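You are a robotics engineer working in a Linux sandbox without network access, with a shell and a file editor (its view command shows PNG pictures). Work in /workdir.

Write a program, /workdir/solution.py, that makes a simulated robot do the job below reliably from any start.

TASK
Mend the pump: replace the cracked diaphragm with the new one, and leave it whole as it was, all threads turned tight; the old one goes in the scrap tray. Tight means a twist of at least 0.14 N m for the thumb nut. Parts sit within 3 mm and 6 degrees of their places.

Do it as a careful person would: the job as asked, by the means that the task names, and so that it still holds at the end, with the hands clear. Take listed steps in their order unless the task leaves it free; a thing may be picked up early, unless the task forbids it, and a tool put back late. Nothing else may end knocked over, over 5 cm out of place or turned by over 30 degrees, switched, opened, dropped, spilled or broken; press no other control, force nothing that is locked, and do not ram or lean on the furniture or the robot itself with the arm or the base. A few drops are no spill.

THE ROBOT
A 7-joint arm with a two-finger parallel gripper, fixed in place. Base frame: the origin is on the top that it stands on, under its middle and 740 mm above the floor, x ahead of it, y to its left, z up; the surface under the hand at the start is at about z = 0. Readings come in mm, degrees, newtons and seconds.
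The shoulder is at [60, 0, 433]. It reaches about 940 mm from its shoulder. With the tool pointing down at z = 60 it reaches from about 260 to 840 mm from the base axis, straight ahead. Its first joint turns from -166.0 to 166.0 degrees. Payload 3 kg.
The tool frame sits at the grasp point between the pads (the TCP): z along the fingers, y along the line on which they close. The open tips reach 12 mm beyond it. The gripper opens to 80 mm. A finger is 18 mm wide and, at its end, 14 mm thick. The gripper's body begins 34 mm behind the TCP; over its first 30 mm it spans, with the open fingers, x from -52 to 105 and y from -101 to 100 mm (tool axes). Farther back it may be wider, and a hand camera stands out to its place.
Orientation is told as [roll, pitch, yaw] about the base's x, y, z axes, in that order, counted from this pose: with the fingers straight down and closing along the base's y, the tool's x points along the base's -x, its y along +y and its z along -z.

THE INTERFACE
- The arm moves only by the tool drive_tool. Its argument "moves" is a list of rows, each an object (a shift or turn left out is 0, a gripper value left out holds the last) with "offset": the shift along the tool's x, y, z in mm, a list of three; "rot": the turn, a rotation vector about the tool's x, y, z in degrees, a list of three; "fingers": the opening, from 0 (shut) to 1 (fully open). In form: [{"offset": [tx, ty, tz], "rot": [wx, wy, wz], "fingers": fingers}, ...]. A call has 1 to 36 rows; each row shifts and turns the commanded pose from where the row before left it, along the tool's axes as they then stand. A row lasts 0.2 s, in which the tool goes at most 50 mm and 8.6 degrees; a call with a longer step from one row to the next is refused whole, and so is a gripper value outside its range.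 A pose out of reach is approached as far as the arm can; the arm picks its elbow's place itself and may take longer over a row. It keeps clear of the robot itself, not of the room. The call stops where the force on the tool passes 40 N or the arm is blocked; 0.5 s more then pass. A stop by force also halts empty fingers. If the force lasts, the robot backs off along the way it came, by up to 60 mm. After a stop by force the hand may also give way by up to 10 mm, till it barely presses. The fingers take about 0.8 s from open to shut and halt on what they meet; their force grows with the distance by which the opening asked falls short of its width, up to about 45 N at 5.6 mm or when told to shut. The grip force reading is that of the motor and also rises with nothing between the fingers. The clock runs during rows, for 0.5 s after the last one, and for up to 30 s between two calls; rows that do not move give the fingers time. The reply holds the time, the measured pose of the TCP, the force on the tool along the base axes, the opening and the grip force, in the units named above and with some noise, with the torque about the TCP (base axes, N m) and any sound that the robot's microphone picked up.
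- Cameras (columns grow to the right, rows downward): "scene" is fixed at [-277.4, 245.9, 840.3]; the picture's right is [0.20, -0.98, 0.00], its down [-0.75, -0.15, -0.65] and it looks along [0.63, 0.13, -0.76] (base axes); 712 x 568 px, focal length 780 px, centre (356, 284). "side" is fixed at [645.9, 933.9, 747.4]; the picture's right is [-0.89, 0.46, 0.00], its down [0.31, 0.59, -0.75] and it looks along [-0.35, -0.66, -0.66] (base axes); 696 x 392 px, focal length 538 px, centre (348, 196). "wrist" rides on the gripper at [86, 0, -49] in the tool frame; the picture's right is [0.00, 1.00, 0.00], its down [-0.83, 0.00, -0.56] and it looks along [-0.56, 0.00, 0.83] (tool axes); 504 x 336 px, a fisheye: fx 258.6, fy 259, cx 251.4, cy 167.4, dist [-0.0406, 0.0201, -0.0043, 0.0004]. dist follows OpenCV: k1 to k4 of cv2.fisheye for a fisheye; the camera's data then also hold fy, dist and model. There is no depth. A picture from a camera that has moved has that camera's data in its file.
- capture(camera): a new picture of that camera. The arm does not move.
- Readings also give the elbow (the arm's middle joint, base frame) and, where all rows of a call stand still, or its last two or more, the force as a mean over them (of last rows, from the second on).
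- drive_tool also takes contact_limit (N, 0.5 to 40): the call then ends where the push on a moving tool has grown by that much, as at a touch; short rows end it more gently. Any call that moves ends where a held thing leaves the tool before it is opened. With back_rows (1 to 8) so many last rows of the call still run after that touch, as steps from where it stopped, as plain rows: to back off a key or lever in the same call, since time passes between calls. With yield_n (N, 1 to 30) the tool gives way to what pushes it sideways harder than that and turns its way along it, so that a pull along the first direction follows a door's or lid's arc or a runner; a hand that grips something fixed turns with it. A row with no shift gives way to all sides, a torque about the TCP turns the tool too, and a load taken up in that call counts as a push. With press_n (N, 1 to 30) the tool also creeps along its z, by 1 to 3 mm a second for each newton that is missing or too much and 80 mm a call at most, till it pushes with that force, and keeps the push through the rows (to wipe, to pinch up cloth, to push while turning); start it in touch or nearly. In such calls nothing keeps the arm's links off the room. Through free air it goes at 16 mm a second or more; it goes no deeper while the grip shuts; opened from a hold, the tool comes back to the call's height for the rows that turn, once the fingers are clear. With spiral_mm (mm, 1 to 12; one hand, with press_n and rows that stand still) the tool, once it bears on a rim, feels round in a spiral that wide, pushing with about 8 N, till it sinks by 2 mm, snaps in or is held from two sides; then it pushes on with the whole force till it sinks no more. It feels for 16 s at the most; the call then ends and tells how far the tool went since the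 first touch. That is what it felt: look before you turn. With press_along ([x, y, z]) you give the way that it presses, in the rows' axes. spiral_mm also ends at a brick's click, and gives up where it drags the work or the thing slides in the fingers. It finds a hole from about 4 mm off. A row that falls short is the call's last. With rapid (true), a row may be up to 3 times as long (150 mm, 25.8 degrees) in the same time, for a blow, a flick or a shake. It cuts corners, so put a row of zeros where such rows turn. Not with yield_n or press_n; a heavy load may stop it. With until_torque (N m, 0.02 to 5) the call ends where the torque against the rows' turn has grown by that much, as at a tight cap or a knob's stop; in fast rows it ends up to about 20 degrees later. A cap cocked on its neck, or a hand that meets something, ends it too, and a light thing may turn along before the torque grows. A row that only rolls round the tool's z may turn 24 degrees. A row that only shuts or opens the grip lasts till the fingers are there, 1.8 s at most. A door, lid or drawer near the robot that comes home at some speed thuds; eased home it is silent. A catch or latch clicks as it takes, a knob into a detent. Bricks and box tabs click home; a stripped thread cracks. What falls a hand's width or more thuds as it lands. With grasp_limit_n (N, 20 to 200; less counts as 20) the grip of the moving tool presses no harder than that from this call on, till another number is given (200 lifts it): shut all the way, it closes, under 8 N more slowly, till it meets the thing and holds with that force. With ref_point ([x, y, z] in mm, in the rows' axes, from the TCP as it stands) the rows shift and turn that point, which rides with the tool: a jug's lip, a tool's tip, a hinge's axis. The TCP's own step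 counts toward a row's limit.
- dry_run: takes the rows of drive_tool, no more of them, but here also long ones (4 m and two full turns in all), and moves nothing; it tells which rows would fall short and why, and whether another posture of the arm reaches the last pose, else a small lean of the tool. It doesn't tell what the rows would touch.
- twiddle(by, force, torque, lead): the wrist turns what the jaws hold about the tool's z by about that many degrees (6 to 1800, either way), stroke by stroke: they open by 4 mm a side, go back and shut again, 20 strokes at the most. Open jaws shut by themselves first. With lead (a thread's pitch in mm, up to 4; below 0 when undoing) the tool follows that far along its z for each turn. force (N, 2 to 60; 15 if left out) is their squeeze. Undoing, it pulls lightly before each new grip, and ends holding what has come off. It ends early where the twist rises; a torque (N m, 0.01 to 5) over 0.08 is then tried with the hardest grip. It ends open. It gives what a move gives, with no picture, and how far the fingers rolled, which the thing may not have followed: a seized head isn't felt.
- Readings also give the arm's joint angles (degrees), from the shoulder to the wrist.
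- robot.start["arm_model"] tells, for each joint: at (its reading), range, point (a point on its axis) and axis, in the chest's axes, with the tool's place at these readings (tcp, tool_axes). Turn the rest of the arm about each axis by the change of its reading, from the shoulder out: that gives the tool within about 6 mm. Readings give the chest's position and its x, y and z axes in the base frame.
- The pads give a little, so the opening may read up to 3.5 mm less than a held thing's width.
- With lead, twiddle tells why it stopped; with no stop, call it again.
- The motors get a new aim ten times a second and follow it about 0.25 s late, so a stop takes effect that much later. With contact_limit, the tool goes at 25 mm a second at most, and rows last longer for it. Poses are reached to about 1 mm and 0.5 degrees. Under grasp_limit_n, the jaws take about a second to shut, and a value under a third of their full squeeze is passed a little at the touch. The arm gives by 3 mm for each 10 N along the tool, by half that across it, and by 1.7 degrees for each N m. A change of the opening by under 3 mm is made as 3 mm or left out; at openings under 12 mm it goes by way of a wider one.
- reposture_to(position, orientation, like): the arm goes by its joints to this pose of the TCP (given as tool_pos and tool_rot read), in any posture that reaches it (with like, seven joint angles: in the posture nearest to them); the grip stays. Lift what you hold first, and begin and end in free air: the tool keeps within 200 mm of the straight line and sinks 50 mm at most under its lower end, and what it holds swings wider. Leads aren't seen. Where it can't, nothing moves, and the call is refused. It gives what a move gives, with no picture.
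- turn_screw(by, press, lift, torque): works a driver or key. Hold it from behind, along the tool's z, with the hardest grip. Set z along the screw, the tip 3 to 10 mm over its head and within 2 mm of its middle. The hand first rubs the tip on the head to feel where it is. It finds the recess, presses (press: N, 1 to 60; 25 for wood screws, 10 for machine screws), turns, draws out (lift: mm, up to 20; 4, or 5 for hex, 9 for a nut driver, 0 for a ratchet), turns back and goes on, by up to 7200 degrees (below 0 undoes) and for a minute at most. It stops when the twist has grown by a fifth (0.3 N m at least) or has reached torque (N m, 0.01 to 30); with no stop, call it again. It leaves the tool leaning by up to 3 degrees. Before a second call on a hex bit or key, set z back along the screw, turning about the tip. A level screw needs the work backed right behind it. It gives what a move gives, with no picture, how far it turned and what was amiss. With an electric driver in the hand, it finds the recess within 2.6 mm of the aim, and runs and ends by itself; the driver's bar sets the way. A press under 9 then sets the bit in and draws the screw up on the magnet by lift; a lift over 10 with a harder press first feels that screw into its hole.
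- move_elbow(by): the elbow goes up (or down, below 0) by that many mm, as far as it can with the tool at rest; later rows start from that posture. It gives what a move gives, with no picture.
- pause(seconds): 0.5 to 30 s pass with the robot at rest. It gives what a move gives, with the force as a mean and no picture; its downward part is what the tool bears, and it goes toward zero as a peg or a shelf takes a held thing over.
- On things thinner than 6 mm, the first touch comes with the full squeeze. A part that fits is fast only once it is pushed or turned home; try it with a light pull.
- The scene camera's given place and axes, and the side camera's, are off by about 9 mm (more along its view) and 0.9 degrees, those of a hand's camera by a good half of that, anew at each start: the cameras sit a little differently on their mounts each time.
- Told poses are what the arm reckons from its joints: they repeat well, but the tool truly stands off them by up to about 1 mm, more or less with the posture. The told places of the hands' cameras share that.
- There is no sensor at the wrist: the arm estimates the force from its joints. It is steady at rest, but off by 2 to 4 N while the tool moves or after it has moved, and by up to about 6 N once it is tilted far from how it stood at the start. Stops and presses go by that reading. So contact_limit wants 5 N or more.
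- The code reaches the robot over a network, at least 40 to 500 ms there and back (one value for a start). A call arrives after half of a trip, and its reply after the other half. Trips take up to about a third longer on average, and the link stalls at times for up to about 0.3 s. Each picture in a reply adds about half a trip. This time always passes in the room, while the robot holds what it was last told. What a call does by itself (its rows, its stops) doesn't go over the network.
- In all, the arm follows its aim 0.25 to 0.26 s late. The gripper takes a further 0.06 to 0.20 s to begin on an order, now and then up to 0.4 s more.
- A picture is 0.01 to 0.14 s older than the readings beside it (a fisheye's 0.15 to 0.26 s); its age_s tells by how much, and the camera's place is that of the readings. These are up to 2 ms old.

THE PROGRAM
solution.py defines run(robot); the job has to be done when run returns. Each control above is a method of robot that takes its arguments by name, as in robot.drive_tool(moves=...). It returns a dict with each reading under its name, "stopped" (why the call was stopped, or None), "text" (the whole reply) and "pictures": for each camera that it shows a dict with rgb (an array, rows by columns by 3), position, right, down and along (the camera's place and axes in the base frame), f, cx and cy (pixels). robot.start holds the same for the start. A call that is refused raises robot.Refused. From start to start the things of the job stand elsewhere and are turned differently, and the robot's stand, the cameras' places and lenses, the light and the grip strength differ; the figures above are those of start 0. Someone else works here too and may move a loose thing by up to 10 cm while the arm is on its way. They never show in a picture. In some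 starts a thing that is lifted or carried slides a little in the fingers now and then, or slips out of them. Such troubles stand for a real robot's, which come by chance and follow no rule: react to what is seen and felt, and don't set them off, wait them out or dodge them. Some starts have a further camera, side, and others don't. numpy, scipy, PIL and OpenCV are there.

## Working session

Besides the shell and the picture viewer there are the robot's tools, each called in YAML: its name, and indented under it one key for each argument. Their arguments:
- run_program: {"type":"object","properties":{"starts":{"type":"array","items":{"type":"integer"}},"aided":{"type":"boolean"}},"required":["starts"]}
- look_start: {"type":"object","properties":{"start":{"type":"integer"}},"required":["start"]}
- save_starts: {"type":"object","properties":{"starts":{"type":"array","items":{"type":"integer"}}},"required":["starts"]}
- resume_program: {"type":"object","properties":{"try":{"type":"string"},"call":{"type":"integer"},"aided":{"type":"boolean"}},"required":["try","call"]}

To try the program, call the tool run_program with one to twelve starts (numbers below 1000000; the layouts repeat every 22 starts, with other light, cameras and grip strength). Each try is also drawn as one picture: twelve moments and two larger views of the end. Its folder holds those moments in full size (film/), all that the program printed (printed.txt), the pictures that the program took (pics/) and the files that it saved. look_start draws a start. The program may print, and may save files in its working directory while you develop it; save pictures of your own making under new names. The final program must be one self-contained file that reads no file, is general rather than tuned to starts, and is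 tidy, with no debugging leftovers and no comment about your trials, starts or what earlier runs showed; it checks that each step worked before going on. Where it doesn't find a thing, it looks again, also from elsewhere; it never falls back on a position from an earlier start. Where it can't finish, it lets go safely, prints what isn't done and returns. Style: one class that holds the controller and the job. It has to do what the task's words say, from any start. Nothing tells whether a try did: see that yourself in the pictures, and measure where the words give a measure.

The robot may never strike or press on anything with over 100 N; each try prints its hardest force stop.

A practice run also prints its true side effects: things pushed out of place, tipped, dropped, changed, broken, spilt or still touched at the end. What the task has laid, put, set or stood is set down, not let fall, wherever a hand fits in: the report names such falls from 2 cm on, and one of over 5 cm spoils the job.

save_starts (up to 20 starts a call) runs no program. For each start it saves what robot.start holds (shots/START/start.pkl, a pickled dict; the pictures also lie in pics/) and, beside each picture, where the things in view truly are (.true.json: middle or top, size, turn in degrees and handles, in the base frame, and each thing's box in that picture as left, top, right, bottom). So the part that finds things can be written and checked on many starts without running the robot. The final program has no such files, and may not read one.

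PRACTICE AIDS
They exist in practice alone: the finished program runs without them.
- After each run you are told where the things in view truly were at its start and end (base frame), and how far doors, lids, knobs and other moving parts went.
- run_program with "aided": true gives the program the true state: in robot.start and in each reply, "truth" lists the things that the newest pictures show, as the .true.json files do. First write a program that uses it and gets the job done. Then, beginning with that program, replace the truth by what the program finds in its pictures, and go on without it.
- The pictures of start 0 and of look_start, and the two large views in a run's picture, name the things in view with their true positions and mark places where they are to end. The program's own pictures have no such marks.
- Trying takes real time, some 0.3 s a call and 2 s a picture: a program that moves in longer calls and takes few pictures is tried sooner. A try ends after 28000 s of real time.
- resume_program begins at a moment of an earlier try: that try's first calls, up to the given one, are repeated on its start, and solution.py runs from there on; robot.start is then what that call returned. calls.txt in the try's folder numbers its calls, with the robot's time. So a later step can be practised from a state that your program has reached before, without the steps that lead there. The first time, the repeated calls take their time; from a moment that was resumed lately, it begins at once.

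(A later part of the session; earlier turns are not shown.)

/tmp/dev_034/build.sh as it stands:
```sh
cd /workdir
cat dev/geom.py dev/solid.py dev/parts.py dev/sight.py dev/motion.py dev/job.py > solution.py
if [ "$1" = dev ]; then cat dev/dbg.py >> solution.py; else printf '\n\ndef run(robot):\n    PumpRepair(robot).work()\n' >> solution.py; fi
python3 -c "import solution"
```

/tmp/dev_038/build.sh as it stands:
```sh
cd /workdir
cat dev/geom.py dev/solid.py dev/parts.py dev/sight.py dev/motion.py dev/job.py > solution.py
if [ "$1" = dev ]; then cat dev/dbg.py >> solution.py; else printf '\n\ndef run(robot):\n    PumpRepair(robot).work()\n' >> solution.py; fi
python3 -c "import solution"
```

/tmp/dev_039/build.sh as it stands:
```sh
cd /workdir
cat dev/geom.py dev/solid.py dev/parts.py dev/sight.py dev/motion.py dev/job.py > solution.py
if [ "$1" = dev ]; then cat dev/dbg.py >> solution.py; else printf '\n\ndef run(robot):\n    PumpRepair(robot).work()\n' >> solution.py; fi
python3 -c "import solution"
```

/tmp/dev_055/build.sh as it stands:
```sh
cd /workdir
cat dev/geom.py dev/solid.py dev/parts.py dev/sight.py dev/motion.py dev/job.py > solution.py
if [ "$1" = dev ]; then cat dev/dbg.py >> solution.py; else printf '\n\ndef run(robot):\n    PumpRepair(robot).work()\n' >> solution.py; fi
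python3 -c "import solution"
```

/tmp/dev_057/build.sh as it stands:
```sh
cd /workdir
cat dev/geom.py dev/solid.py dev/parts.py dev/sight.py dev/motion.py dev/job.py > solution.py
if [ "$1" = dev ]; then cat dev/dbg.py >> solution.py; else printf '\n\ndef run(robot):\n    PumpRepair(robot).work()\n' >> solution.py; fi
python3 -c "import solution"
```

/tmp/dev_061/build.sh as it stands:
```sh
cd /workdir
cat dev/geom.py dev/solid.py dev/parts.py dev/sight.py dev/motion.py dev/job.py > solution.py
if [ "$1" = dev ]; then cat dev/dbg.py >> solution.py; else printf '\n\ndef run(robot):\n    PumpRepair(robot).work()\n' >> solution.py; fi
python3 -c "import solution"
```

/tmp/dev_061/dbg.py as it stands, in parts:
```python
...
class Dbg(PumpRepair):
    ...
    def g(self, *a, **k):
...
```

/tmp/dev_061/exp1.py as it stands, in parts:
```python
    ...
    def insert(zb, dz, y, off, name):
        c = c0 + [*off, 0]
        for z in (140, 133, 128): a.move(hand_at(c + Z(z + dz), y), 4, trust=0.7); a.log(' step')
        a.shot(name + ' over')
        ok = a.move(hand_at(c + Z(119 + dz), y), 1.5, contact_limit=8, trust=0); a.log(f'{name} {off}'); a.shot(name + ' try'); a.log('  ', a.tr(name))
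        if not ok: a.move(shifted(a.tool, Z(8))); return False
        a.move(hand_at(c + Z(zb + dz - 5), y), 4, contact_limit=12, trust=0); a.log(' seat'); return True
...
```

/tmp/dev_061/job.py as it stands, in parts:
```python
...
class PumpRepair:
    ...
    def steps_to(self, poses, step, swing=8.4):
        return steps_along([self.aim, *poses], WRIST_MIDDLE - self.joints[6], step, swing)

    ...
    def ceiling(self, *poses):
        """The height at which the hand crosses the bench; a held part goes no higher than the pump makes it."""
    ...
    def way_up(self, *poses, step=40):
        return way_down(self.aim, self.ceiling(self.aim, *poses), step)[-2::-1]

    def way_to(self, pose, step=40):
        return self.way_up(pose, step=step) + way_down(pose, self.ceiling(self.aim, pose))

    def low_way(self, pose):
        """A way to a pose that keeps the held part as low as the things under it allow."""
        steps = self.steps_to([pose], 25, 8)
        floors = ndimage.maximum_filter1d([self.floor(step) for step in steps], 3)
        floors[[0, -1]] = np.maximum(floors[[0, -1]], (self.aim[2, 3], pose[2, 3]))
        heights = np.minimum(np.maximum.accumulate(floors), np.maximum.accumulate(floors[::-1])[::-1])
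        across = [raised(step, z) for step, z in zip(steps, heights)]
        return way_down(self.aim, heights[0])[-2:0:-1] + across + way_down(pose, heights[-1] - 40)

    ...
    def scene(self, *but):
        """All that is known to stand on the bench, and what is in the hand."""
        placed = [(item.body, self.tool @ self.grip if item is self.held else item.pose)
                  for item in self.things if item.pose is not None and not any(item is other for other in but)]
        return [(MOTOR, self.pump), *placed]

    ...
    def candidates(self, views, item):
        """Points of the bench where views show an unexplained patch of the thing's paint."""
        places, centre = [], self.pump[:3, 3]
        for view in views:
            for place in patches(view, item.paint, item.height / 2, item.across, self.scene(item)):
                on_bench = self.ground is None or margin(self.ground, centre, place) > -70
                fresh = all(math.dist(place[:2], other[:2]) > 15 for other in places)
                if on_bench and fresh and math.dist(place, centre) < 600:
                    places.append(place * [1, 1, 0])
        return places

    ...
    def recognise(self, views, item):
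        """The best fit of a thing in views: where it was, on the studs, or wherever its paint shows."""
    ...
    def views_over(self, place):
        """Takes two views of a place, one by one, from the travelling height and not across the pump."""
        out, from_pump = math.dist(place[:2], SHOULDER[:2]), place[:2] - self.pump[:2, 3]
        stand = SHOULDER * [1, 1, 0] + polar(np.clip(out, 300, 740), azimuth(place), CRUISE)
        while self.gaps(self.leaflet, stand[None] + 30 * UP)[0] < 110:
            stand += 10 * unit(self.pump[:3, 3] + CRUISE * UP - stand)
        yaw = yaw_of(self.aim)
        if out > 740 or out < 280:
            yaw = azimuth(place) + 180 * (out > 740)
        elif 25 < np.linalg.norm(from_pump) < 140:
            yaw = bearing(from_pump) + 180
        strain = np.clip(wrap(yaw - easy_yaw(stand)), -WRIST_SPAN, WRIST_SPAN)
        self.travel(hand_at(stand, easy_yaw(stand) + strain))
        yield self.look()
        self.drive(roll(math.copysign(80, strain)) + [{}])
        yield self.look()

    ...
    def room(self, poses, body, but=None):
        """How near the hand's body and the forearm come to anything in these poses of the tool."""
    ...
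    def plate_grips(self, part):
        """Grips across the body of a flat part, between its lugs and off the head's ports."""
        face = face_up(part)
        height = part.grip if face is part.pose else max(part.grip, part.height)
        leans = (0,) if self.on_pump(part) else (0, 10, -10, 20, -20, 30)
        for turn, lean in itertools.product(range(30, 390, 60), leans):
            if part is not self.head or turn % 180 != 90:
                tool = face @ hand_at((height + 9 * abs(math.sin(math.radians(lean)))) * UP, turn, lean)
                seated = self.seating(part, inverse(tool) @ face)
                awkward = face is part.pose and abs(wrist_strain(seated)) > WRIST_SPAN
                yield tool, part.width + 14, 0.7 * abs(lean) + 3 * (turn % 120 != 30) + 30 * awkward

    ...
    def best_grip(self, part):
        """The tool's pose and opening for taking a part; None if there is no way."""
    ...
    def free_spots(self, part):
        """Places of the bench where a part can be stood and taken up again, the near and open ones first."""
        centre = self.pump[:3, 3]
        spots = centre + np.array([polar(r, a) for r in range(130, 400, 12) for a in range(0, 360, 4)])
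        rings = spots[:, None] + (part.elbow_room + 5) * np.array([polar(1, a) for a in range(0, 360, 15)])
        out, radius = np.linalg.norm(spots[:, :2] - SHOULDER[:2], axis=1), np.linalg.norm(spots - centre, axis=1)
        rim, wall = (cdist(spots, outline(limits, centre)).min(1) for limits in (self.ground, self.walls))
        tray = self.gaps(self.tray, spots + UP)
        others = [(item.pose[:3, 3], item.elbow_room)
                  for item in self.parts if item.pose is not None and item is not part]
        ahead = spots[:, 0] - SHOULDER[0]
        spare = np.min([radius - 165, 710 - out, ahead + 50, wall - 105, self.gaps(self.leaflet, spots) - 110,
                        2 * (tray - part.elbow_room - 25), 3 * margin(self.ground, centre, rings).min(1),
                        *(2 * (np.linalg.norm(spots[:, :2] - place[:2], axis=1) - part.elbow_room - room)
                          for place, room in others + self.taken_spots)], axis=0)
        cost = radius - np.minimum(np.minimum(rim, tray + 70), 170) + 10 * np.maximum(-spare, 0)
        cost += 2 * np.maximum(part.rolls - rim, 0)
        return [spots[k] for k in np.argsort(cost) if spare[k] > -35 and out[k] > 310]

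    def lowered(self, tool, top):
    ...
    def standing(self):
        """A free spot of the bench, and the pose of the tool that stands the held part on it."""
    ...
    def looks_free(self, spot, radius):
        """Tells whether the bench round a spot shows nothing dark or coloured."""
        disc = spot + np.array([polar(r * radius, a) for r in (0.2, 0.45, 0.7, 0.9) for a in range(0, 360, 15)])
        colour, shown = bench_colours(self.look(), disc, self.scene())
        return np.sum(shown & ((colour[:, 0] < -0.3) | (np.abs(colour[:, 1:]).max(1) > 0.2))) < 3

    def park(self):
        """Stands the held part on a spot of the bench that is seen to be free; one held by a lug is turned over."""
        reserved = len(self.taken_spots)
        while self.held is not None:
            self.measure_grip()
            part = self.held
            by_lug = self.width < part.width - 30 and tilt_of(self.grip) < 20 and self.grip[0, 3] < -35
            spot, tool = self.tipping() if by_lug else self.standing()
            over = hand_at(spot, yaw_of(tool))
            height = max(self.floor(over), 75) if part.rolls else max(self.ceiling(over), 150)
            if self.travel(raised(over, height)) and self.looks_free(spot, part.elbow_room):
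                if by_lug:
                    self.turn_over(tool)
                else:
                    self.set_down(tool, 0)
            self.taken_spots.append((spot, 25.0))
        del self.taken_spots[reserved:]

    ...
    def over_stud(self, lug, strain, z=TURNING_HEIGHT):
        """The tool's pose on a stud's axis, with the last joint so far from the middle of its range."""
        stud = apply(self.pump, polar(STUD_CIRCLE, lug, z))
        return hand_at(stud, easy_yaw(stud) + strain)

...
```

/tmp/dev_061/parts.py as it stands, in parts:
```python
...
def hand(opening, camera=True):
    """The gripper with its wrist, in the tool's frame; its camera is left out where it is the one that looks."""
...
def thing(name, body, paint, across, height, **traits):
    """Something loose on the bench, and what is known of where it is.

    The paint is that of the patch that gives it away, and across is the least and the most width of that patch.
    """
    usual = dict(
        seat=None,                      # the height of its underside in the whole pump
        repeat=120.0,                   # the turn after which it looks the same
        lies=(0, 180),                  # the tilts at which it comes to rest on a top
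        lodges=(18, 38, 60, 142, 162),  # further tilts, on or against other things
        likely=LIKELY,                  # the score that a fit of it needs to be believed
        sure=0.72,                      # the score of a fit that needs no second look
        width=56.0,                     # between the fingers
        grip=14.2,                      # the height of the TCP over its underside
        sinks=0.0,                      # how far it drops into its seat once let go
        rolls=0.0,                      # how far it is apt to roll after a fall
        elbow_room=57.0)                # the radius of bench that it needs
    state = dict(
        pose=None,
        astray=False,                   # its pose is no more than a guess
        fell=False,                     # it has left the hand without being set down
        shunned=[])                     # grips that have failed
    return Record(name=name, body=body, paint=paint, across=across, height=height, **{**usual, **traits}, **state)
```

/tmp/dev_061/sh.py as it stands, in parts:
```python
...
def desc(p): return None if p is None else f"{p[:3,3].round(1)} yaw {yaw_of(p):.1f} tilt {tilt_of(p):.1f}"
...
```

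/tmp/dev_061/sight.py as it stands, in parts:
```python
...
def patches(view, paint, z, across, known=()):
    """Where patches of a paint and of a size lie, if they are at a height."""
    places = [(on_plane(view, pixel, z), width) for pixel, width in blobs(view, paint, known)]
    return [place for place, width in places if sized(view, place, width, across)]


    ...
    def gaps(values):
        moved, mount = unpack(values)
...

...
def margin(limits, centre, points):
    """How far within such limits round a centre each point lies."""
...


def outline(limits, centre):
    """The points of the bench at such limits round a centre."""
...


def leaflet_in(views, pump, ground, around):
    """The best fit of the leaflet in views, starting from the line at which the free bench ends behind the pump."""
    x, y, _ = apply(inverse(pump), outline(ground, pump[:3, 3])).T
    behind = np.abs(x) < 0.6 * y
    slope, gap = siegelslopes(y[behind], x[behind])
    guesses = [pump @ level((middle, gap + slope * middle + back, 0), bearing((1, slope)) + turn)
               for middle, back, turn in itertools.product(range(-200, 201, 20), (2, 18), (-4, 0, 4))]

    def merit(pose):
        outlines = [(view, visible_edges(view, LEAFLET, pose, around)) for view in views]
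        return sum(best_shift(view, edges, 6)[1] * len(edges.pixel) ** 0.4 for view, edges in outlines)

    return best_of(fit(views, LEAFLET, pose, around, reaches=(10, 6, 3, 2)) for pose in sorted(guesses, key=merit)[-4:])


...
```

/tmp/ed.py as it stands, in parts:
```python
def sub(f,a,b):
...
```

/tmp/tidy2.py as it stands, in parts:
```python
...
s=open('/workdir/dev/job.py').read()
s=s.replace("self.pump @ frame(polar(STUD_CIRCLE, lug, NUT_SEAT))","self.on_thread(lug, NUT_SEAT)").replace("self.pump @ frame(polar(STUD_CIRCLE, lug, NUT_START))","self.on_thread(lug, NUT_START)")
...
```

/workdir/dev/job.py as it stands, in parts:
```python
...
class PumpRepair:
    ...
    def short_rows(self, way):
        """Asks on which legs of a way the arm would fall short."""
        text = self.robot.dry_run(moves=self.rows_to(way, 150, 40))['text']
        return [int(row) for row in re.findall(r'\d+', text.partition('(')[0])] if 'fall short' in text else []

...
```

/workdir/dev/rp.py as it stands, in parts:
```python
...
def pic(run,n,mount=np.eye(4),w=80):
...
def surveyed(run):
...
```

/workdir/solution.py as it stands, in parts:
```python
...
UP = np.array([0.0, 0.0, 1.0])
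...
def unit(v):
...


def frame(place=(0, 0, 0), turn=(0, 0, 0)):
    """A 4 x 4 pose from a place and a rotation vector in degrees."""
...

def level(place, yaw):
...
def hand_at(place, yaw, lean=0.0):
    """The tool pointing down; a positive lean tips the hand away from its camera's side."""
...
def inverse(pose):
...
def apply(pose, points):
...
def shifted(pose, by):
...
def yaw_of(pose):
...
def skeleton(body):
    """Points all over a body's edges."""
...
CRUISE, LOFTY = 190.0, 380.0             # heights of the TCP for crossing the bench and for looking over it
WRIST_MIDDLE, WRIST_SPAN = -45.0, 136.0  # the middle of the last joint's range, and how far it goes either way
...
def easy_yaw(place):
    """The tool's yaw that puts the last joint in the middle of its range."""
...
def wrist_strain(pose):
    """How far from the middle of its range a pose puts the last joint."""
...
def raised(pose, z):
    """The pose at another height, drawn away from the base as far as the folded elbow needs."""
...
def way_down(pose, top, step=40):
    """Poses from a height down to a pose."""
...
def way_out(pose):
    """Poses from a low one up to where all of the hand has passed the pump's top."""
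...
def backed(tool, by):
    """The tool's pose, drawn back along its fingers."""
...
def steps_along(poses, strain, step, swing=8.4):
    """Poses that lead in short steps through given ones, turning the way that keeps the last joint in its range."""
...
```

```bash
cd /workdir; sh dev/build.sh; cut -c1-230 runs/062_start262/log.txt | sed 's/would fall short/SHORT/; s/Dry run://; s/nothing moved//I' | awk 'NR<=14 || NR>44' | cut -c1-210
```

```text
[-44.6 285.3 189.7] [112.6, -5.0, -3.0, 172.7, -2.3, 12.4, -53.1]
plate [-45. 267.  17.] yaw 45 [-0.24 -0.24 -0.94] 8 SHORT: row 7, 8 (row 7: the arm would meet the robot's body; short by 29.0 mm and 0.0 degrees; no clear posture reaches the last pose from here; it does with 
plate [-45. 267.  19.] yaw 45 [-0.35 -0.35 -0.87] 8 SHORT: row 7, 8 (row 7: the arm would meet the robot's body; short by 35.0 mm and 0.0 degrees; no clear posture reaches the last pose from here; it does with 
plate [-45. 267.  16.] yaw 105 [-0.04  0.17 -0.98] 6 SHORT: row 5, 6 (row 5: the arm would meet the robot's body; short by 4.0 mm and 0.0 degrees; no clear posture reaches the last pose from here)
plate [-45. 267.  17.] yaw 105 [-0.09  0.33 -0.94] 7 SHORT: row 1, 2, 3, 4, 5, 6, 7 (row 1: the arm would meet the robot's body; short by 3.0 mm and 4.0 degrees; no clear posture reaches the last pose from here
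plate [-45. 267.  14.] yaw 165 [ 0. -0. -1.] 5 SHORT: row 2, 3, 4, 5 (row 2: joint 1, 4 at its end (1 is at the shoulder); short by 28.0 mm and 0.0 degrees; no clear posture reaches the last pose from here)
plate [-45. 267.  16.] yaw 165 [ 0.17 -0.05 -0.98] 5 SHORT: row 3, 4, 5 (row 3: the arm would meet the robot's body; short by 4.0 mm and 0.0 degrees; no clear posture reaches the last pose from here)
plate [-45. 267.  16.] yaw 165 [-0.17  0.05 -0.98] 5 SHORT: row 1, 2, 3, 4, 5 (row 1: the arm would meet the robot's body; short by 3.0 mm and 4.0 degrees; no clear posture reaches the last pose from here)
plate [-45. 267.  17.] yaw 165 [ 0.33 -0.09 -0.94] 5 SHORT: row 1, 2, 3, 4, 5 (row 1: the arm would meet the robot's body; short by 9.0 mm and 10.0 degrees; no clear posture reaches the last pose from here)
plate [-45. 267.  17.] yaw 165 [-0.33  0.09 -0.94] 5 SHORT: row 1, 2, 3, 4, 5 (row 1: joint 1, 4 at its end (1 is at the shoulder); short by 14.0 mm and 13.0 degrees; no clear posture reaches the last pose from
plate [-45. 267.  17.] yaw -135 [-0.24 -0.24 -0.94] 7 SHORT: row 1, 2, 6, 7 (row 1: joint 1, 4 at its end (1 is at the shoulder); short by 2.0 mm and 4.0 degrees; no clear posture reaches the last pose from her
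plate [-45. 267.  16.] yaw -75 [-0.04  0.17 -0.98] 8 SHORT: row 8 (row 8: the arm would meet the robot's body; short by 54.0 mm and 0.0 degrees; no clear posture reaches the last pose from here; it does with th
plate [-45. 267.  17.] yaw -75 [-0.09  0.33 -0.94] 8 SHORT: row 7, 8 (row 7: the arm would meet the robot's body; short by 14.0 mm and 0.0 degrees; no clear posture reaches the last pose from here; it does with
plate [-45. 267.  19.] yaw -75 [-0.13  0.48 -0.87] 8 SHORT: row 7, 8 (row 7: the arm would meet the robot's body; short by 28.0 mm and 0.0 degrees; no clear posture reaches the last pose from here)
flat [-45. 267.  14.] yaw 165 [ 0.  0. -1.] 5 SHORT: row 2, 3, 4, 5 (row 2: joint 1, 4 at its end (1 is at the shoulder); short by 28.0 mm and 0.0 degrees; no clear posture reaches the last pose from here)
flat [-45. 267.  14.] yaw -180 [ 0.  0. -1.] 5 SHORT: row 2, 3, 4, 5 (row 2: joint 1, 4 at its end (1 is at the shoulder); short by 28.0 mm and 0.0 degrees; no clear posture reaches the last pose from here)
flat [-45. 267.  14.] yaw 135 [ 0.  0. -1.] 5 SHORT: row 2, 3, 4, 5 (row 2: joint 1, 4 at its end (1 is at the shoulder); short by 28.0 mm and 0.0 degrees; no clear posture reaches the last pose from here; it d
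flat [-45. 290.  14.] yaw 165 [ 0.  0. -1.] 5 SHORT: row 2, 3, 4, 5 (row 2: the arm would meet the robot's body; short by 39.0 mm and 0.0 degrees; no clear posture reaches the last pose from here; it does with 
flat [-45. 290.  14.] yaw -180 [ 0.  0. -1.] 5 SHORT: row 2, 3, 4, 5 (row 2: the arm would meet the robot's body; short by 39.0 mm and 0.0 degrees; no clear posture reaches the last pose from here; it does with
flat [-45. 290.  14.] yaw 135 [ 0.  0. -1.] 5 SHORT: row 2, 3, 4, 5 (row 2: the arm would meet the robot's body; short by 39.0 mm and 0.0 degrees; no clear posture reaches the last pose from here; it does with 
flat [-45. 310.  14.] yaw 165 [ 0.  0. -1.] 5 SHORT: row 2, 3, 4, 5 (row 2: the arm would meet the robot's body; short by 39.0 mm and 0.0 degrees; no clear posture reaches the last pose from here; it does with 
flat [-45. 310.  14.] yaw -180 [ 0.  0. -1.] 5 SHORT: row 2, 3, 4, 5 (row 2: the arm would meet the robot's body; short by 39.0 mm and 0.0 degrees; no clear posture reaches the last pose from here; it does with
flat [-45. 310.  14.] yaw 135 [ 0.  0. -1.] 5 SHORT: row 2, 3, 4, 5 (row 2: the arm would meet the robot's body; short by 39.0 mm and 0.0 degrees; another posture of the arm reaches the last pose)
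flat [  0. 267.  14.] yaw 165 [ 0.  0. -1.] 5 SHORT: row 2, 3, 4, 5 (row 2: joint 1, 4 at its end (1 is at the shoulder); short by 27.0 mm and 0.0 degrees; no clear posture reaches the last pose from here)
flat [  0. 267.  14.] yaw -180 [ 0.  0. -1.] 5 SHORT: row 2, 3, 4, 5 (row 2: joint 1, 4 at its end (1 is at the shoulder); short by 27.0 mm and 0.0 degrees; no clear posture reaches the last pose from here)
flat [  0. 267.  14.] yaw 135 [ 0.  0. -1.] 5 SHORT: row 2, 3, 4, 5 (row 2: joint 1, 4 at its end (1 is at the shoulder); short by 27.0 mm and 0.0 degrees; no clear posture reaches the last pose from here; it d
flat [ 40. 267.  14.] yaw 165 [ 0.  0. -1.] 5 SHORT: row 2, 3, 4, 5 (row 2: joint 1, 4 at its end (1 is at the shoulder); short by 23.0 mm and 0.0 degrees; no clear posture reaches the last pose from here)
flat [ 40. 267.  14.] yaw -180 [ 0.  0. -1.] 5 SHORT: row 2, 3, 4, 5 (row 2: joint 1, 4 at its end (1 is at the shoulder); short by 23.0 mm and 0.0 degrees; no clear posture reaches the last pose from here)
flat [ 40. 267.  14.] yaw 135 [ 0.  0. -1.] 5 SHORT: row 2, 3, 4, 5 (row 2: joint 1, 4 at its end (1 is at the shoulder); short by 23.0 mm and 0.0 degrees; no clear posture reaches the last pose from here; it d
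flat [100. 267.  14.] yaw 165 [ 0.  0. -1.] 5 SHORT: row 2, 3, 4, 5 (row 2: the arm would meet the robot's body; short by 23.0 mm and 0.0 degrees; no clear posture reaches the last pose from here)
flat [100. 267.  14.] yaw -180 [ 0.  0. -1.] 5 SHORT: row 2, 3, 4, 5 (row 2: the arm would meet the robot's body; short by 23.0 mm and 0.0 degrees; no clear posture reaches the last pose from here)
flat [100. 267.  14.] yaw 135 [ 0.  0. -1.] 5 SHORT: row 2, 3, 4, 5 (row 2: the arm would meet the robot's body; short by 23.0 mm and 0.0 degrees; no clear posture reaches the last pose from here; it does with 
lean15 way90 [-45. 267.  22.] yaw -180 [-0.   -0.26 -0.97] 5 SHORT: row 2, 3, 4, 5 (row 2: the arm would meet the robot's body; short by 30.0 mm and 0.0 degrees; no clear posture reaches the last pose from here
lean15 way45 [-45. 267.  22.] yaw -179 [-0.18 -0.18 -0.97] 5 SHORT: row 4, 5 (row 4: the arm would meet the robot's body; short by 40.0 mm and 0.0 degrees; no clear posture reaches the last pose from here; it d
lean30 way90 [-45. 267.  22.] yaw -180 [-0.   -0.5  -0.87] 6 SHORT: row 5, 6 (row 5: the arm would meet the robot's body; short by 39.0 mm and 0.0 degrees; no clear posture reaches the last pose from here; it d
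lean30 way45 [-45. 267.  22.] yaw -176 [-0.35 -0.35 -0.87] 6 SHORT: row 5, 6 (row 5: the arm would meet the robot's body; short by 40.0 mm and 0.0 degrees; no clear posture reaches the last pose from here; it d
lean45 way90 [-45. 267.  22.] yaw -180 [-0.   -0.71 -0.71] 6 SHORT: row 4 (row 4: the arm would meet the robot's body; short by 40.0 mm and 0.0 degrees; another posture of the arm reaches the last pose)
lean45 way45 [-45. 267.  22.] yaw -170 [-0.5  -0.5  -0.71] 6 SHORT: row 4, 6 (row 4: the arm would meet the robot's body; short by 26.0 mm and 0.0 degrees; no clear posture reaches the last pose from here; it d
lean15 way90 [-45. 267.  22.] yaw 164 [-0.   -0.26 -0.97] 5 SHORT: row 2, 3, 4, 5 (row 2: the arm would meet the robot's body; short by 30.0 mm and 0.0 degrees; no clear posture reaches the last pose from here;
lean15 way45 [-45. 267.  22.] yaw 166 [-0.18 -0.18 -0.97] 5 SHORT: row 4, 5 (row 4: the arm would meet the robot's body; short by 35.0 mm and 0.0 degrees; no clear posture reaches the last pose from here; it do
lean30 way90 [-45. 267.  22.] yaw 163 [-0.   -0.5  -0.87] 5 SHORT: row 4, 5 (row 4: the arm would meet the robot's body; short by 39.0 mm and 0.0 degrees; no clear posture reaches the last pose from here; it do
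lean30 way45 [-45. 267.  22.] yaw 169 [-0.35 -0.35 -0.87] 5 SHORT: row 4, 5 (row 4: the arm would meet the robot's body; short by 39.0 mm and 0.0 degrees; no clear posture reaches the last pose from here; it do
lean45 way90 [-45. 267.  22.] yaw 159 [-0.   -0.71 -0.71] 6 SHORT: row 4 (row 4: the arm would meet the robot's body; short by 40.0 mm and 0.0 degrees; another posture of the arm reaches the last pose)
lean45 way45 [-45. 267.  22.] yaw 174 [-0.5  -0.5  -0.71] 6 SHORT: row 4, 6 (row 4: the arm would meet the robot's body; short by 19.0 mm and 0.0 degrees; no clear posture reaches the last pose from here; it do
lean15 way90 [-45. 267.  22.] yaw 134 [-0.   -0.26 -0.97] 6 SHORT: row 3, 4, 5, 6 (row 3: the arm would meet the robot's body; short by 34.0 mm and 0.0 degrees; no clear posture reaches the last pose from here;
lean15 way45 [-45. 267.  22.] yaw 135 [-0.18 -0.18 -0.97] 6 SHORT: row 5, 6 (row 5: the arm would meet the robot's body; short by 26.0 mm and 0.0 degrees; no clear posture reaches the last pose from here; it do
lean30 way90 [-45. 267.  22.] yaw 131 [-0.   -0.5  -0.87] 6 SHORT: row 5 (row 5: the arm would meet the robot's body; short by 39.0 mm and 0.0 degrees; another posture of the arm reaches the last pose)
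lean30 way45 [-45. 267.  22.] yaw 135 [-0.35 -0.35 -0.87] 6 SHORT: row 5, 6 (row 5: the arm would meet the robot's body; short by 37.0 mm and 0.0 degrees; no clear posture reaches the last pose from here; it do
lean45 way90 [-45. 267.  22.] yaw 125 [-0.   -0.71 -0.71] 7 SHORT: row 5 (row 5: the arm would meet the robot's body; short by 38.0 mm and 0.0 degrees; another posture of the arm reaches the last pose)
lean45 way45 [-45. 267.  22.] yaw 135 [-0.5  -0.5  -0.71] 6 SHORT: row 4 (row 4: the arm would meet the robot's body; short by 18.0 mm and 0.0 degrees; another posture of the arm reaches the last pose)
lean15 way90 [-45. 267.  22.] yaw 105 [-0.   -0.26 -0.97] 6 SHORT: row 3, 4, 5, 6 (row 3: the arm would meet the robot's body; short by 34.0 mm and 0.0 degrees; no clear posture reaches the last pose from here;
lean15 way45 [-45. 267.  22.] yaw 104 [-0.18 -0.18 -0.97] 6 SHORT: row 5, 6 (row 5: the arm would meet the robot's body; short by 27.0 mm and 0.0 degrees; no clear posture reaches the last pose from here; it do
lean30 way90 [-45. 267.  22.] yaw 103 [-0.   -0.5  -0.87] 7 SHORT: row 2, 3, 4, 5, 6, 7 (row 2: the arm would meet the robot's body; short by 6.0 mm and 22.0 degrees; another posture of the arm reaches the last
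lean30 way45 [-45. 267.  22.] yaw 101 [-0.35 -0.35 -0.87] 7 SHORT: row 6, 7 (row 6: the arm would meet the robot's body; short by 39.0 mm and 0.0 degrees; no clear posture reaches the last pose from here; it do
lean45 way90 [-45. 267.  22.] yaw 101 [-0.   -0.71 -0.71] 7 SHORT: row 1, 2, 3, 4, 5, 6, 7 (row 1: the arm would meet the robot's body; short by 2.0 mm and 8.0 degrees; another posture of the arm reaches the la
lean45 way45 [-45. 267.  22.] yaw 96 [-0.5  -0.5  -0.71] 7 SHORT: row 7 (row 7: the arm would meet the robot's body; short by 22.0 mm and 0.0 degrees; no clear posture reaches the last pose from here; it does w
lean15 way90 [-45. 267.  22.] yaw 90 [-0.   -0.26 -0.97] 7 SHORT: row 4, 5, 6, 7 (row 4: the arm would meet the robot's body; short by 35.0 mm and 0.0 degrees; no clear posture reaches the last pose from here; 
lean15 way45 [-45. 267.  22.] yaw 89 [-0.18 -0.18 -0.97] 7 SHORT: row 6, 7 (row 6: the arm would meet the robot's body; short by 26.0 mm and 0.0 degrees; no clear posture reaches the last pose from here; it doe
lean30 way90 [-45. 267.  22.] yaw 90 [-0.   -0.5  -0.87] 7 SHORT: row 2, 3, 4, 5, 6, 7 (row 2: the arm would meet the robot's body; short by 6.0 mm and 27.0 degrees; another posture of the arm reaches the last 
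lean30 way45 [-45. 267.  22.] yaw 86 [-0.35 -0.35 -0.87] 7 SHORT: row 6, 7 (row 6: the arm would meet the robot's body; short by 36.0 mm and 0.0 degrees; no clear posture reaches the last pose from here; it doe
lean45 way90 [-45. 267.  22.] yaw 90 [-0.   -0.71 -0.71] 7 SHORT: row 1, 2, 3, 4, 5, 6, 7 (row 1: the arm would meet the robot's body; short by 2.0 mm and 10.0 degrees; another posture of the arm reaches the la
lean45 way45 [-45. 267.  22.] yaw 80 [-0.5  -0.5  -0.71] 8 SHORT: row 8 (row 8: the arm would meet the robot's body; short by 7.0 mm and 0.0 degrees; no clear posture reaches the last pose from here; it does wi
lean15 way90 [-45. 267.  22.] yaw 46 [-0.   -0.26 -0.97] 8 SHORT: row 5, 6, 7, 8 (row 5: the arm would meet the robot's body; short by 30.0 mm and 0.0 degrees; no clear posture reaches the last pose from here; 
lean15 way45 [-45. 267.  22.] yaw 45 [-0.18 -0.18 -0.97] 8 SHORT: row 7, 8 (row 7: the arm would meet the robot's body; short by 26.0 mm and 0.0 degrees; no clear posture reaches the last pose from here; it doe
lean30 way90 [-45. 267.  22.] yaw 49 [-0.   -0.5  -0.87] 8 SHORT: row 2, 3, 4, 5, 6, 7, 8 (row 2: the arm would meet the robot's body; short by 2.0 mm and 12.0 degrees; another posture of the arm reaches the la
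lean30 way45 [-45. 267.  22.] yaw 45 [-0.35 -0.35 -0.87] 8 SHORT: row 7, 8 (row 7: the arm would meet the robot's body; short by 35.0 mm and 0.0 degrees; no clear posture reaches the last pose from here; it doe
lean45 way90 [-45. 267.  22.] yaw 55 [-0.   -0.71 -0.71] 8 SHORT: row 2, 3, 4, 5, 6, 7, 8 (row 2: the arm would meet the robot's body; short by 4.0 mm and 28.0 degrees; another posture of the arm reaches the la
lean45 way45 [-45. 267.  22.] yaw 45 [-0.5  -0.5  -0.71] 9 SHORT: row 2, 3, 4, 5, 6, 7, 8, 9 (row 2: the arm would meet the robot's body; short by 3.0 mm and 22.0 degrees; no clear posture reaches the last pose
lean15 way90 [-45. 267.  22.] yaw 0 [-0.   -0.26 -0.97] 9 SHORT: row 4, 6, 7, 8, 9 (row 4: the arm would meet the robot's body; short by 2.0 mm and 23.0 degrees; no clear posture reaches the last pose from here
lean15 way45 [-45. 267.  22.] yaw 1 [-0.18 -0.18 -0.97] 9 SHORT: row 8, 9 (row 8: the arm would meet the robot's body; short by 37.0 mm and 0.0 degrees; no clear posture reaches the last pose from here; it does
lean30 way90 [-45. 267.  22.] yaw 0 [-0.   -0.5  -0.87] 9 SHORT: row 3, 4, 5, 6, 7, 8, 9 (row 3: the arm would meet the robot's body; short by 1.0 mm and 14.0 degrees; no clear posture reaches the last pose fro
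lean30 way45 [-45. 267.  22.] yaw 4 [-0.35 -0.35 -0.87] 9 SHORT: row 2, 3, 4, 5, 6, 7, 8, 9 (row 2: the arm would meet the robot's body; short by 1.0 mm and 6.0 degrees; no clear posture reaches the last pose f
lean45 way90 [-45. 267.  22.] yaw 0 [-0.   -0.71 -0.71] 10 SHORT: row 3, 4, 5, 6, 7, 8, 9, 10 (row 3: the arm would meet the robot's body; short by 1.0 mm and 13.0 degrees; another posture of the arm reaches th
lean45 way45 [-45. 267.  22.] yaw 10 [-0.5  -0.5  -0.71] 10 SHORT: row 2, 3, 4, 5, 6, 7, 8, 9, 10 (row 2: the arm would meet the robot's body; short by 1.0 mm and 11.0 degrees; no clear posture reaches the last
lean15 way90 [-45. 267.  22.] yaw -134 [-0.   -0.26 -0.97] 6 SHORT: row 3, 4, 5, 6 (row 3: the arm would meet the robot's body; short by 30.0 mm and 0.0 degrees; no clear posture reaches the last pose from here
lean15 way45 [-45. 267.  22.] yaw -135 [-0.18 -0.18 -0.97] 6 SHORT: row 1, 4, 5, 6 (row 1: joint 1, 4 at its end (1 is at the shoulder); short by 3.0 mm and 4.0 degrees; no clear posture reaches the last pose f
lean30 way90 [-45. 267.  22.] yaw -131 [-0.   -0.5  -0.87] 7 SHORT: row 6 (row 6: the arm would meet the robot's body; short by 37.0 mm and 0.0 degrees; another posture of the arm reaches the last pose)
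lean30 way45 [-45. 267.  22.] yaw -135 [-0.35 -0.35 -0.87] 7 SHORT: row 1, 2, 6, 7 (row 1: joint 1, 4 at its end (1 is at the shoulder); short by 4.0 mm and 8.0 degrees; no clear posture reaches the last pose f
lean45 way90 [-45. 267.  22.] yaw -125 [-0.   -0.71 -0.71] 7 SHORT: row 5 (row 5: the arm would meet the robot's body; short by 38.0 mm and 0.0 degrees; another posture of the arm reaches the last pose)
lean45 way45 [-45. 267.  22.] yaw -135 [-0.5  -0.5  -0.71] 7 SHORT: row 1, 2, 5, 6, 7 (row 1: joint 1, 4 at its end (1 is at the shoulder); short by 5.0 mm and 15.0 degrees; no clear posture reaches the last po
lean15 way90 [-45. 267.  22.] yaw -90 [-0.   -0.26 -0.97] 8 SHORT: row 5, 6, 7, 8 (row 5: the arm would meet the robot's body; short by 30.0 mm and 0.0 degrees; another posture of the arm reaches the last pose)
lean15 way45 [-45. 267.  22.] yaw -91 [-0.18 -0.18 -0.97] 7 SHORT: row 2, 3 (row 2: joint 1, 4 at its end (1 is at the shoulder); short by 8.0 mm and 35.0 degrees; another posture of the arm reaches the last po
lean30 way90 [-45. 267.  22.] yaw -90 [-0.   -0.5  -0.87] 8 SHORT: row 7 (row 7: the arm would meet the robot's body; short by 40.0 mm and 0.0 degrees; another posture of the arm reaches the last pose)
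lean30 way45 [-45. 267.  22.] yaw -94 [-0.35 -0.35 -0.87] 8 SHORT: row 1, 2, 3, 4, 5, 6, 7, 8 (row 1: joint 1, 4 at its end (1 is at the shoulder); short by 3.0 mm and 7.0 degrees; another posture of the arm re
lean45 way90 [-45. 267.  22.] yaw -90 [-0.   -0.71 -0.71] 8 SHORT: row 1, 6 (row 1: the arm would meet the robot's body; short by 3.0 mm and 11.0 degrees; another posture of the arm reaches the last pose)
lean45 way45 [-45. 267.  22.] yaw -100 [-0.5  -0.5  -0.71] 8 SHORT: row 1, 2, 3, 4, 5, 6, 7, 8 (row 1: joint 1, 4 at its end (1 is at the shoulder); short by 3.0 mm and 14.0 degrees; another posture of the arm 
```

```bash
cd /workdir; grep -E "^(plate|odd|flat)" runs/062_start262/log.txt | sed -E 's/would fall short: (row [0-9, ]+) \(.*(reaches the last pose)/\1 /' | cut -c1-170 | grep -v "from here)" | head -50
```

```text
plate [-45. 267.  17.] yaw 45 [-0.24 -0.24 -0.94] 8 row 7, 8  from here; it does with the tool turned by [-20.0, -20.0, 10.0] degrees about the base axes)
plate [-45. 267.  19.] yaw 45 [-0.35 -0.35 -0.87] 8 row 7, 8  from here; it does with the tool turned by [-9.0, -9.0, 7.0] degrees about the base axes)
plate [-45. 267.  17.] yaw -135 [-0.24 -0.24 -0.94] 7 row 1, 2, 6, 7  from here; it does with the tool turned by [-20.0, -20.0, 10.0] degrees about the base axes)
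plate [-45. 267.  16.] yaw -75 [-0.04  0.17 -0.98] 8 row 8  from here; it does with the tool turned by [-15.0, -26.0, -4.0] degrees about the base axes)
plate [-45. 267.  17.] yaw -75 [-0.09  0.33 -0.94] 8 row 7, 8  from here; it does with the tool turned by [-29.0, -8.0, 0.0] degrees about the base axes)
odd [-45. 265.  12.] yaw -75 [-0.06  0.23 -0.97] 8 row 7, 8  from here; it does with the tool turned by [-29.0, -8.0, 0.0] degrees about the base axes)
odd [-44. 264.  15.] yaw -75 [-0.06  0.23 -0.97] 8 row 7, 8  from here; it does with the tool turned by [-29.0, -8.0, 0.0] degrees about the base axes)
odd [-44. 264.  18.] yaw -75 [-0.06  0.23 -0.97] 8 row 7, 8  from here; it does with the tool turned by [-29.0, -8.0, 0.0] degrees about the base axes)
odd [-44. 268.  12.] yaw 45 [-0.17 -0.17 -0.97] 8 row 7, 8  from here; it does with the tool turned by [-21.0, -21.0, 7.0] degrees about the base axes)
odd [-44. 268.  15.] yaw 45 [-0.17 -0.17 -0.97] 8 row 7, 8  from here; it does with the tool turned by [-21.0, -21.0, 7.0] degrees about the base axes)
odd [-43. 269.  18.] yaw 45 [-0.17 -0.17 -0.97] 8 row 7, 8  from here; it does with the tool turned by [-21.0, -21.0, 7.0] degrees about the base axes)
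odd [-44. 268.  12.] yaw -135 [-0.17 -0.17 -0.97] 6 row 4, 5, 6  from here; it does with the tool turned by [-21.0, -21.0, 7.0] degrees about the base axes)
odd [-44. 268.  15.] yaw -135 [-0.17 -0.17 -0.97] 6 row 4, 5, 6  from here; it does with the tool turned by [-21.0, -21.0, 7.0] degrees about the base axes)
odd [-43. 269.  18.] yaw -135 [-0.17 -0.17 -0.97] 6 row 4, 5, 6  from here; it does with the tool turned by [-21.0, -21.0, 7.0] degrees about the base axes)
flat [-45. 267.  14.] yaw 135 [ 0.  0. -1.] 5 row 2, 3, 4, 5  from here; it does with the tool turned by [-30.0, 0.0, 0.0] degrees about the base axes)
flat [-45. 290.  14.] yaw 165 [ 0.  0. -1.] 5 row 2, 3, 4, 5  from here; it does with the tool turned by [-26.0, -15.0, 0.0] degrees about the base axes)
flat [-45. 290.  14.] yaw -180 [ 0.  0. -1.] 5 row 2, 3, 4, 5  from here; it does with the tool turned by [-30.0, 0.0, 0.0] degrees about the base axes)
flat [-45. 290.  14.] yaw 135 [ 0.  0. -1.] 5 row 2, 3, 4, 5  from here; it does with the tool turned by [-11.0, -11.0, 0.0] degrees about the base axes)
flat [-45. 310.  14.] yaw 165 [ 0.  0. -1.] 5 row 2, 3, 4, 5  from here; it does with the tool turned by [-13.0, -8.0, 0.0] degrees about the base axes)
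flat [-45. 310.  14.] yaw -180 [ 0.  0. -1.] 5 row 2, 3, 4, 5  from here; it does with the tool turned by [-11.0, -11.0, 0.0] degrees about the base axes)
flat [-45. 310.  14.] yaw 135 [ 0.  0. -1.] 5 row 2, 3, 4, 5 )
flat [  0. 267.  14.] yaw 135 [ 0.  0. -1.] 5 row 2, 3, 4, 5  from here; it does with the tool turned by [-30.0, 0.0, 0.0] degrees about the base axes)
flat [ 40. 267.  14.] yaw 135 [ 0.  0. -1.] 5 row 2, 3, 4, 5  from here; it does with the tool turned by [-30.0, 0.0, 0.0] degrees about the base axes)
flat [100. 267.  14.] yaw 135 [ 0.  0. -1.] 5 row 2, 3, 4, 5  from here; it does with the tool turned by [-30.0, 0.0, 0.0] degrees about the base axes)
```

```bash
cd /workdir; cat > /tmp/e1.py <<'E'
import sys; sys.path.insert(0,'/tmp')
from ed import *
sub('parts.py', """        shunned=[])                     # grips that have failed""", """        shunned=[],                     # grips that have failed
        stood=[])                       # spots of the bench on which it has been put""")
sub('sight.py', '''def leaflet_in(views''', '''def on_bench(limits, centre, place):
    """Tells whether a place is about on the bench, which goes on behind whatever ends such limits."""
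    hull = cv2.convexHull(outline(limits, centre)[:, :2].astype(np.float32))
    return cv2.pointPolygonTest(hull, place[:2].tolist(), True) > -70 and math.dist(place, centre) < 600


def leaflet_in(views''')
sub('job.py', """                on_bench = self.ground is None or margin(self.ground, centre, place) > -70
                fresh = all(math.dist(place[:2], other[:2]) > 15 for other in places)
                if on_bench and fresh and math.dist(place, centre) < 600:
""", """                fresh = all(math.dist(place[:2], other[:2]) > 15 for other in places)
                if fresh and math.dist(place, centre) < 600 and (self.ground is None
                                                                 or on_bench(self.ground, centre, place)):
""")
sub('sight.py', " > -70 and math.dist(place, centre) < 600", " > -70")
sub('job.py', """        places, centre = [], self.pump[:3, 3]
        for view in views:
            for place in patches(view, item.paint, item.height / 2, item.across, self.scene(item)):
                fresh = all(math.dist(place[:2], other[:2]) > 15 for other in places)
                if fresh and math.dist(place, centre) < 600 and (self.ground is None
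                                                                 or on_bench(self.ground, centre, place)):
""", """        places, centre = [], self.pump[:3, 3]
        for view in views:
            for place in patches(view, item.paint, item.height / 2, item.across, self.scene(item)):
                within = self.ground is None or on_bench(self.ground, centre, place)
                fresh = all(math.dist(place[:2], other[:2]) > 15 for other in places)
                if within and fresh and math.dist(place, centre) < 600:
""")
sub('job.py', '''    def way_to(self, pose, step=40):
        return self.way_up(pose, step=step) + way_down(pose, self.ceiling(self.aim, pose))
''', '''    def off_leaflet(self, pose, points, gap):
        """The pose, drawn away from the leaflet until points that ride on it keep a gap."""
        while self.gaps(self.leaflet, apply(pose, points)).min() < gap:
            pose = shifted(pose, 10 * unit((pose[:3, 3] - apply(self.leaflet.pose, (0, 300, 0))) * [1, 1, 0]))
        return pose

    def detour(self, pose):
        """Poses that lead round the leaflet's corner, if the straight crossing to a pose would graze it."""
        ends = [raised(end, max(end[2, 3], self.ceiling(self.aim, pose))) for end in (self.aim, pose)]
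        steps = steps_along(ends, WRIST_MIDDLE - self.joints[6], 40, 30)[1:-1]
        drawn = [self.off_leaflet(step, skeleton(hand(80)), 20) for step in steps]
        return [new for new, step in zip(drawn, steps) if new is not step]

    def way_to(self, pose, step=40):
        return self.way_up(pose, step=step) + self.detour(pose) + way_down(pose, self.ceiling(self.aim, pose))
''')
sub('job.py', "steps = self.steps_to([pose], 25, 8)", "steps = self.steps_to([*self.detour(pose), pose], 25, 8)")
sub('job.py', """        while self.gaps(self.leaflet, stand[None] + 30 * UP)[0] < 110:
            stand += 10 * unit(self.pump[:3, 3] + CRUISE * UP - stand)
        yaw = yaw_of(self.aim)
""", """        stand, yaw = self.off_leaflet(frame(stand), [30 * UP], 120)[:3, 3], yaw_of(self.aim)
""")
sub('job.py', "awkward = face is part.pose and abs(wrist_strain(seated)) > WRIST_SPAN", "awkward = face is part.pose and (lean != 0 or abs(wrist_strain(seated)) > WRIST_SPAN)")
sub('job.py', """        cost += 2 * np.maximum(part.rolls - rim, 0)
""", """        cost += 2 * np.maximum(part.rolls - rim, 0)
        cost += sum(40 * (np.linalg.norm(spots - spot, axis=1) < 60) for spot in part.stood)
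""")
sub('job.py', '''"""Places of the bench where a part can be stood and taken up again, the near and open ones first."""''', '''"""Places of the bench where a part can be stood and taken up again; the near, open and untried ones first."""''')
sub('job.py', """and self.looks_free(spot, part.elbow_room):
""", """and self.looks_free(spot, part.elbow_room):
                part.stood.append(spot)
""")
E
python3 /tmp/e1.py; sh dev/build.sh; awk 'length>120' solution.py
cat > /tmp/a.py <<'E'
import sys,time; sys.path.insert(0,'/workdir/dev')
from rp import *
run='061_start254'; j=surveyed(run)
j.new.pose=shifted(j.pump,80*UP); j.old.pose=level((237,146,4),146); j.nuts[2].pose=level((514,563,0),0); nut=j.nuts[1]; nut.pose=None
for n in (421,426,451): print(n,[q.round().tolist() for q in j.candidates([pic(run,n,j.mount,0)],nut)])
f=j.recognise([pic(run,428,j.mount,0),pic(run,442,j.mount,0)],nut); print(f.score,desc(f.pose)); nut.pose=f.pose
def at(p): j.tool=j.aim=p; j.joints=[0]*6+[WRIST_MIDDLE-wrist_strain(p)]
def check(way):
    st=j.steps_to(way,15); return round(min(j.gaps(j.leaflet,apply(s,skeleton(hand(40)))).min() for s in st),1)
stand=j.off_leaflet(frame((441,78,190)),[30*UP],120)[:3,3]; print('stand',stand)
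for s0 in (-120,-60,0,60,120):
  for s1 in (-120,0,120):
    at(hand_at((400,378,190),easy_yaw(j.pump[:3,3])+s0)); g=hand_at(stand,easy_yaw(stand)+s1)
    t=time.time(); w=j.way_to(g); print(s0,s1,len(j.detour(g)),check(w),check([g]),round(time.time()-t,2),end=' | ')
at(hand_at(stand,easy_yaw(stand))); g=j.best_grip(nut); print('\ngrip',g and (desc(g[0]),g[1]))
print(len(j.detour(g[0])),check(j.way_to(g[0])))
at(backed(g[0],35)); j.held=nut; j.width=24; j.grip=inverse(g[0])@nut.pose
spot,tool=j.standing(); print(spot,desc(tool)); over=raised(hand_at(spot,yaw_of(tool)),75); w=j.low_way(over); print(len(j.detour(over)),check(w),[p[:3,3].round().tolist() for p in w][::2])
over=j.over_stud(90,108,167); w=j.low_way(over); print(len(j.detour(over)),check(w),[p[:3,3].round().tolist() for p in w][::2])
# 263
run='061_start263'; j=surveyed(run); j.new.pose=shifted(j.pump,80*UP); j.old.pose=None; j.head.pose=level((393,367,0),63)
for nut,p in zip(j.nuts,[(468,452),(243,495),(393,273)]): nut.pose=level((*p,0),0)
j.valve.pose=level((70.5,328,0),103); at(hand_at((71,328,190),133)); g=j.best_grip(j.valve); print(desc(g[0]), j.room([backed(g[0],by) for by in (0,12,26)]+way_out(backed(g[0],45)),hand(70),j.valve))
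for k in range(4): s=j.free_spots(j.valve)[0]; print(s.round()); j.valve.stood.append(s)
E
python3 /tmp/a.py
```

```text
421 [[241.0, 164.0, 0.0], [441.0, 79.0, 0.0]]
426 [[239.0, 153.0, 0.0]]
451 [[241.0, 157.0, 0.0], [441.0, 77.0, 0.0]]
0.9763612771345603 [454.3  62.2   5.3] yaw -142.1 tilt 68.0
stand [381.36  71.45 190.  ]
-120 -120 2 15.5 -1.4 0.05 | -120 0 0 21.1 21.1 0.04 | -120 120 5 20.0 -1.5 0.07 | -60 -120 3 12.8 -1.4 0.04 | -60 0 3 18.6 -1.4 0.04 | -60 120 3 22.9 13.8 0.04 | 0 -120 3 10.4 -0.8 0.04 | 0 0 3 21.2 -1.1 0.05 | 0 120 4 18.2 -1.3 0.05 | 60 -120 2 20.2 -1.2 0.05 | 60 0 3 22.3 -0.9 0.05 | 60 120 3 16.5 -1.4 0.05 | 120 -120 3 14.6 -1.4 0.07 | 120 0 3 7.5 -1.5 0.06 | 120 120 4 10.2 -1.4 0.06 | 
grip ('[438.8  78.1  16.7] yaw -202.1 tilt 135.0', np.float64(39.68514864767735))
3 -1.2
[253.71 300.39   0.  ] [252.1 300.9  25.3] yaw 53.4 tilt 150.4
1 9.0 [[416.0, 87.0, 89.0], [416.0, 87.0, 169.0], [405.0, 98.0, 170.0], [395.0, 108.0, 170.0], [384.0, 118.0, 170.0], [369.0, 140.0, 165.0], [353.0, 161.0, 151.0], [338.0, 183.0, 138.0], [323.0, 204.0, 138.0], [307.0, 225.0, 78.0], [292.0, 247.0, 75.0], [277.0, 268.0, 75.0], [261.0, 290.0, 75.0], [254.0, 300.0, 75.0]]
5 9.0 [[416.0, 87.0, 89.0], [416.0, 87.0, 169.0], [414.0, 100.0, 169.0], [411.0, 113.0, 169.0], [409.0, 126.0, 169.0], [384.0, 156.0, 169.0], [382.0, 190.0, 173.0], [404.0, 225.0, 173.0], [411.0, 263.0, 173.0], [415.0, 306.0, 177.0], [428.0, 350.0, 178.0]]
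[ 70.5 328.   15.8] yaw -227.0 tilt 170.0 5.382306963853502
[ 71. 328.   0.]
[ 71. 328.   0.]
[323. 456.   0.]
[ 71. 328.   0.]
```

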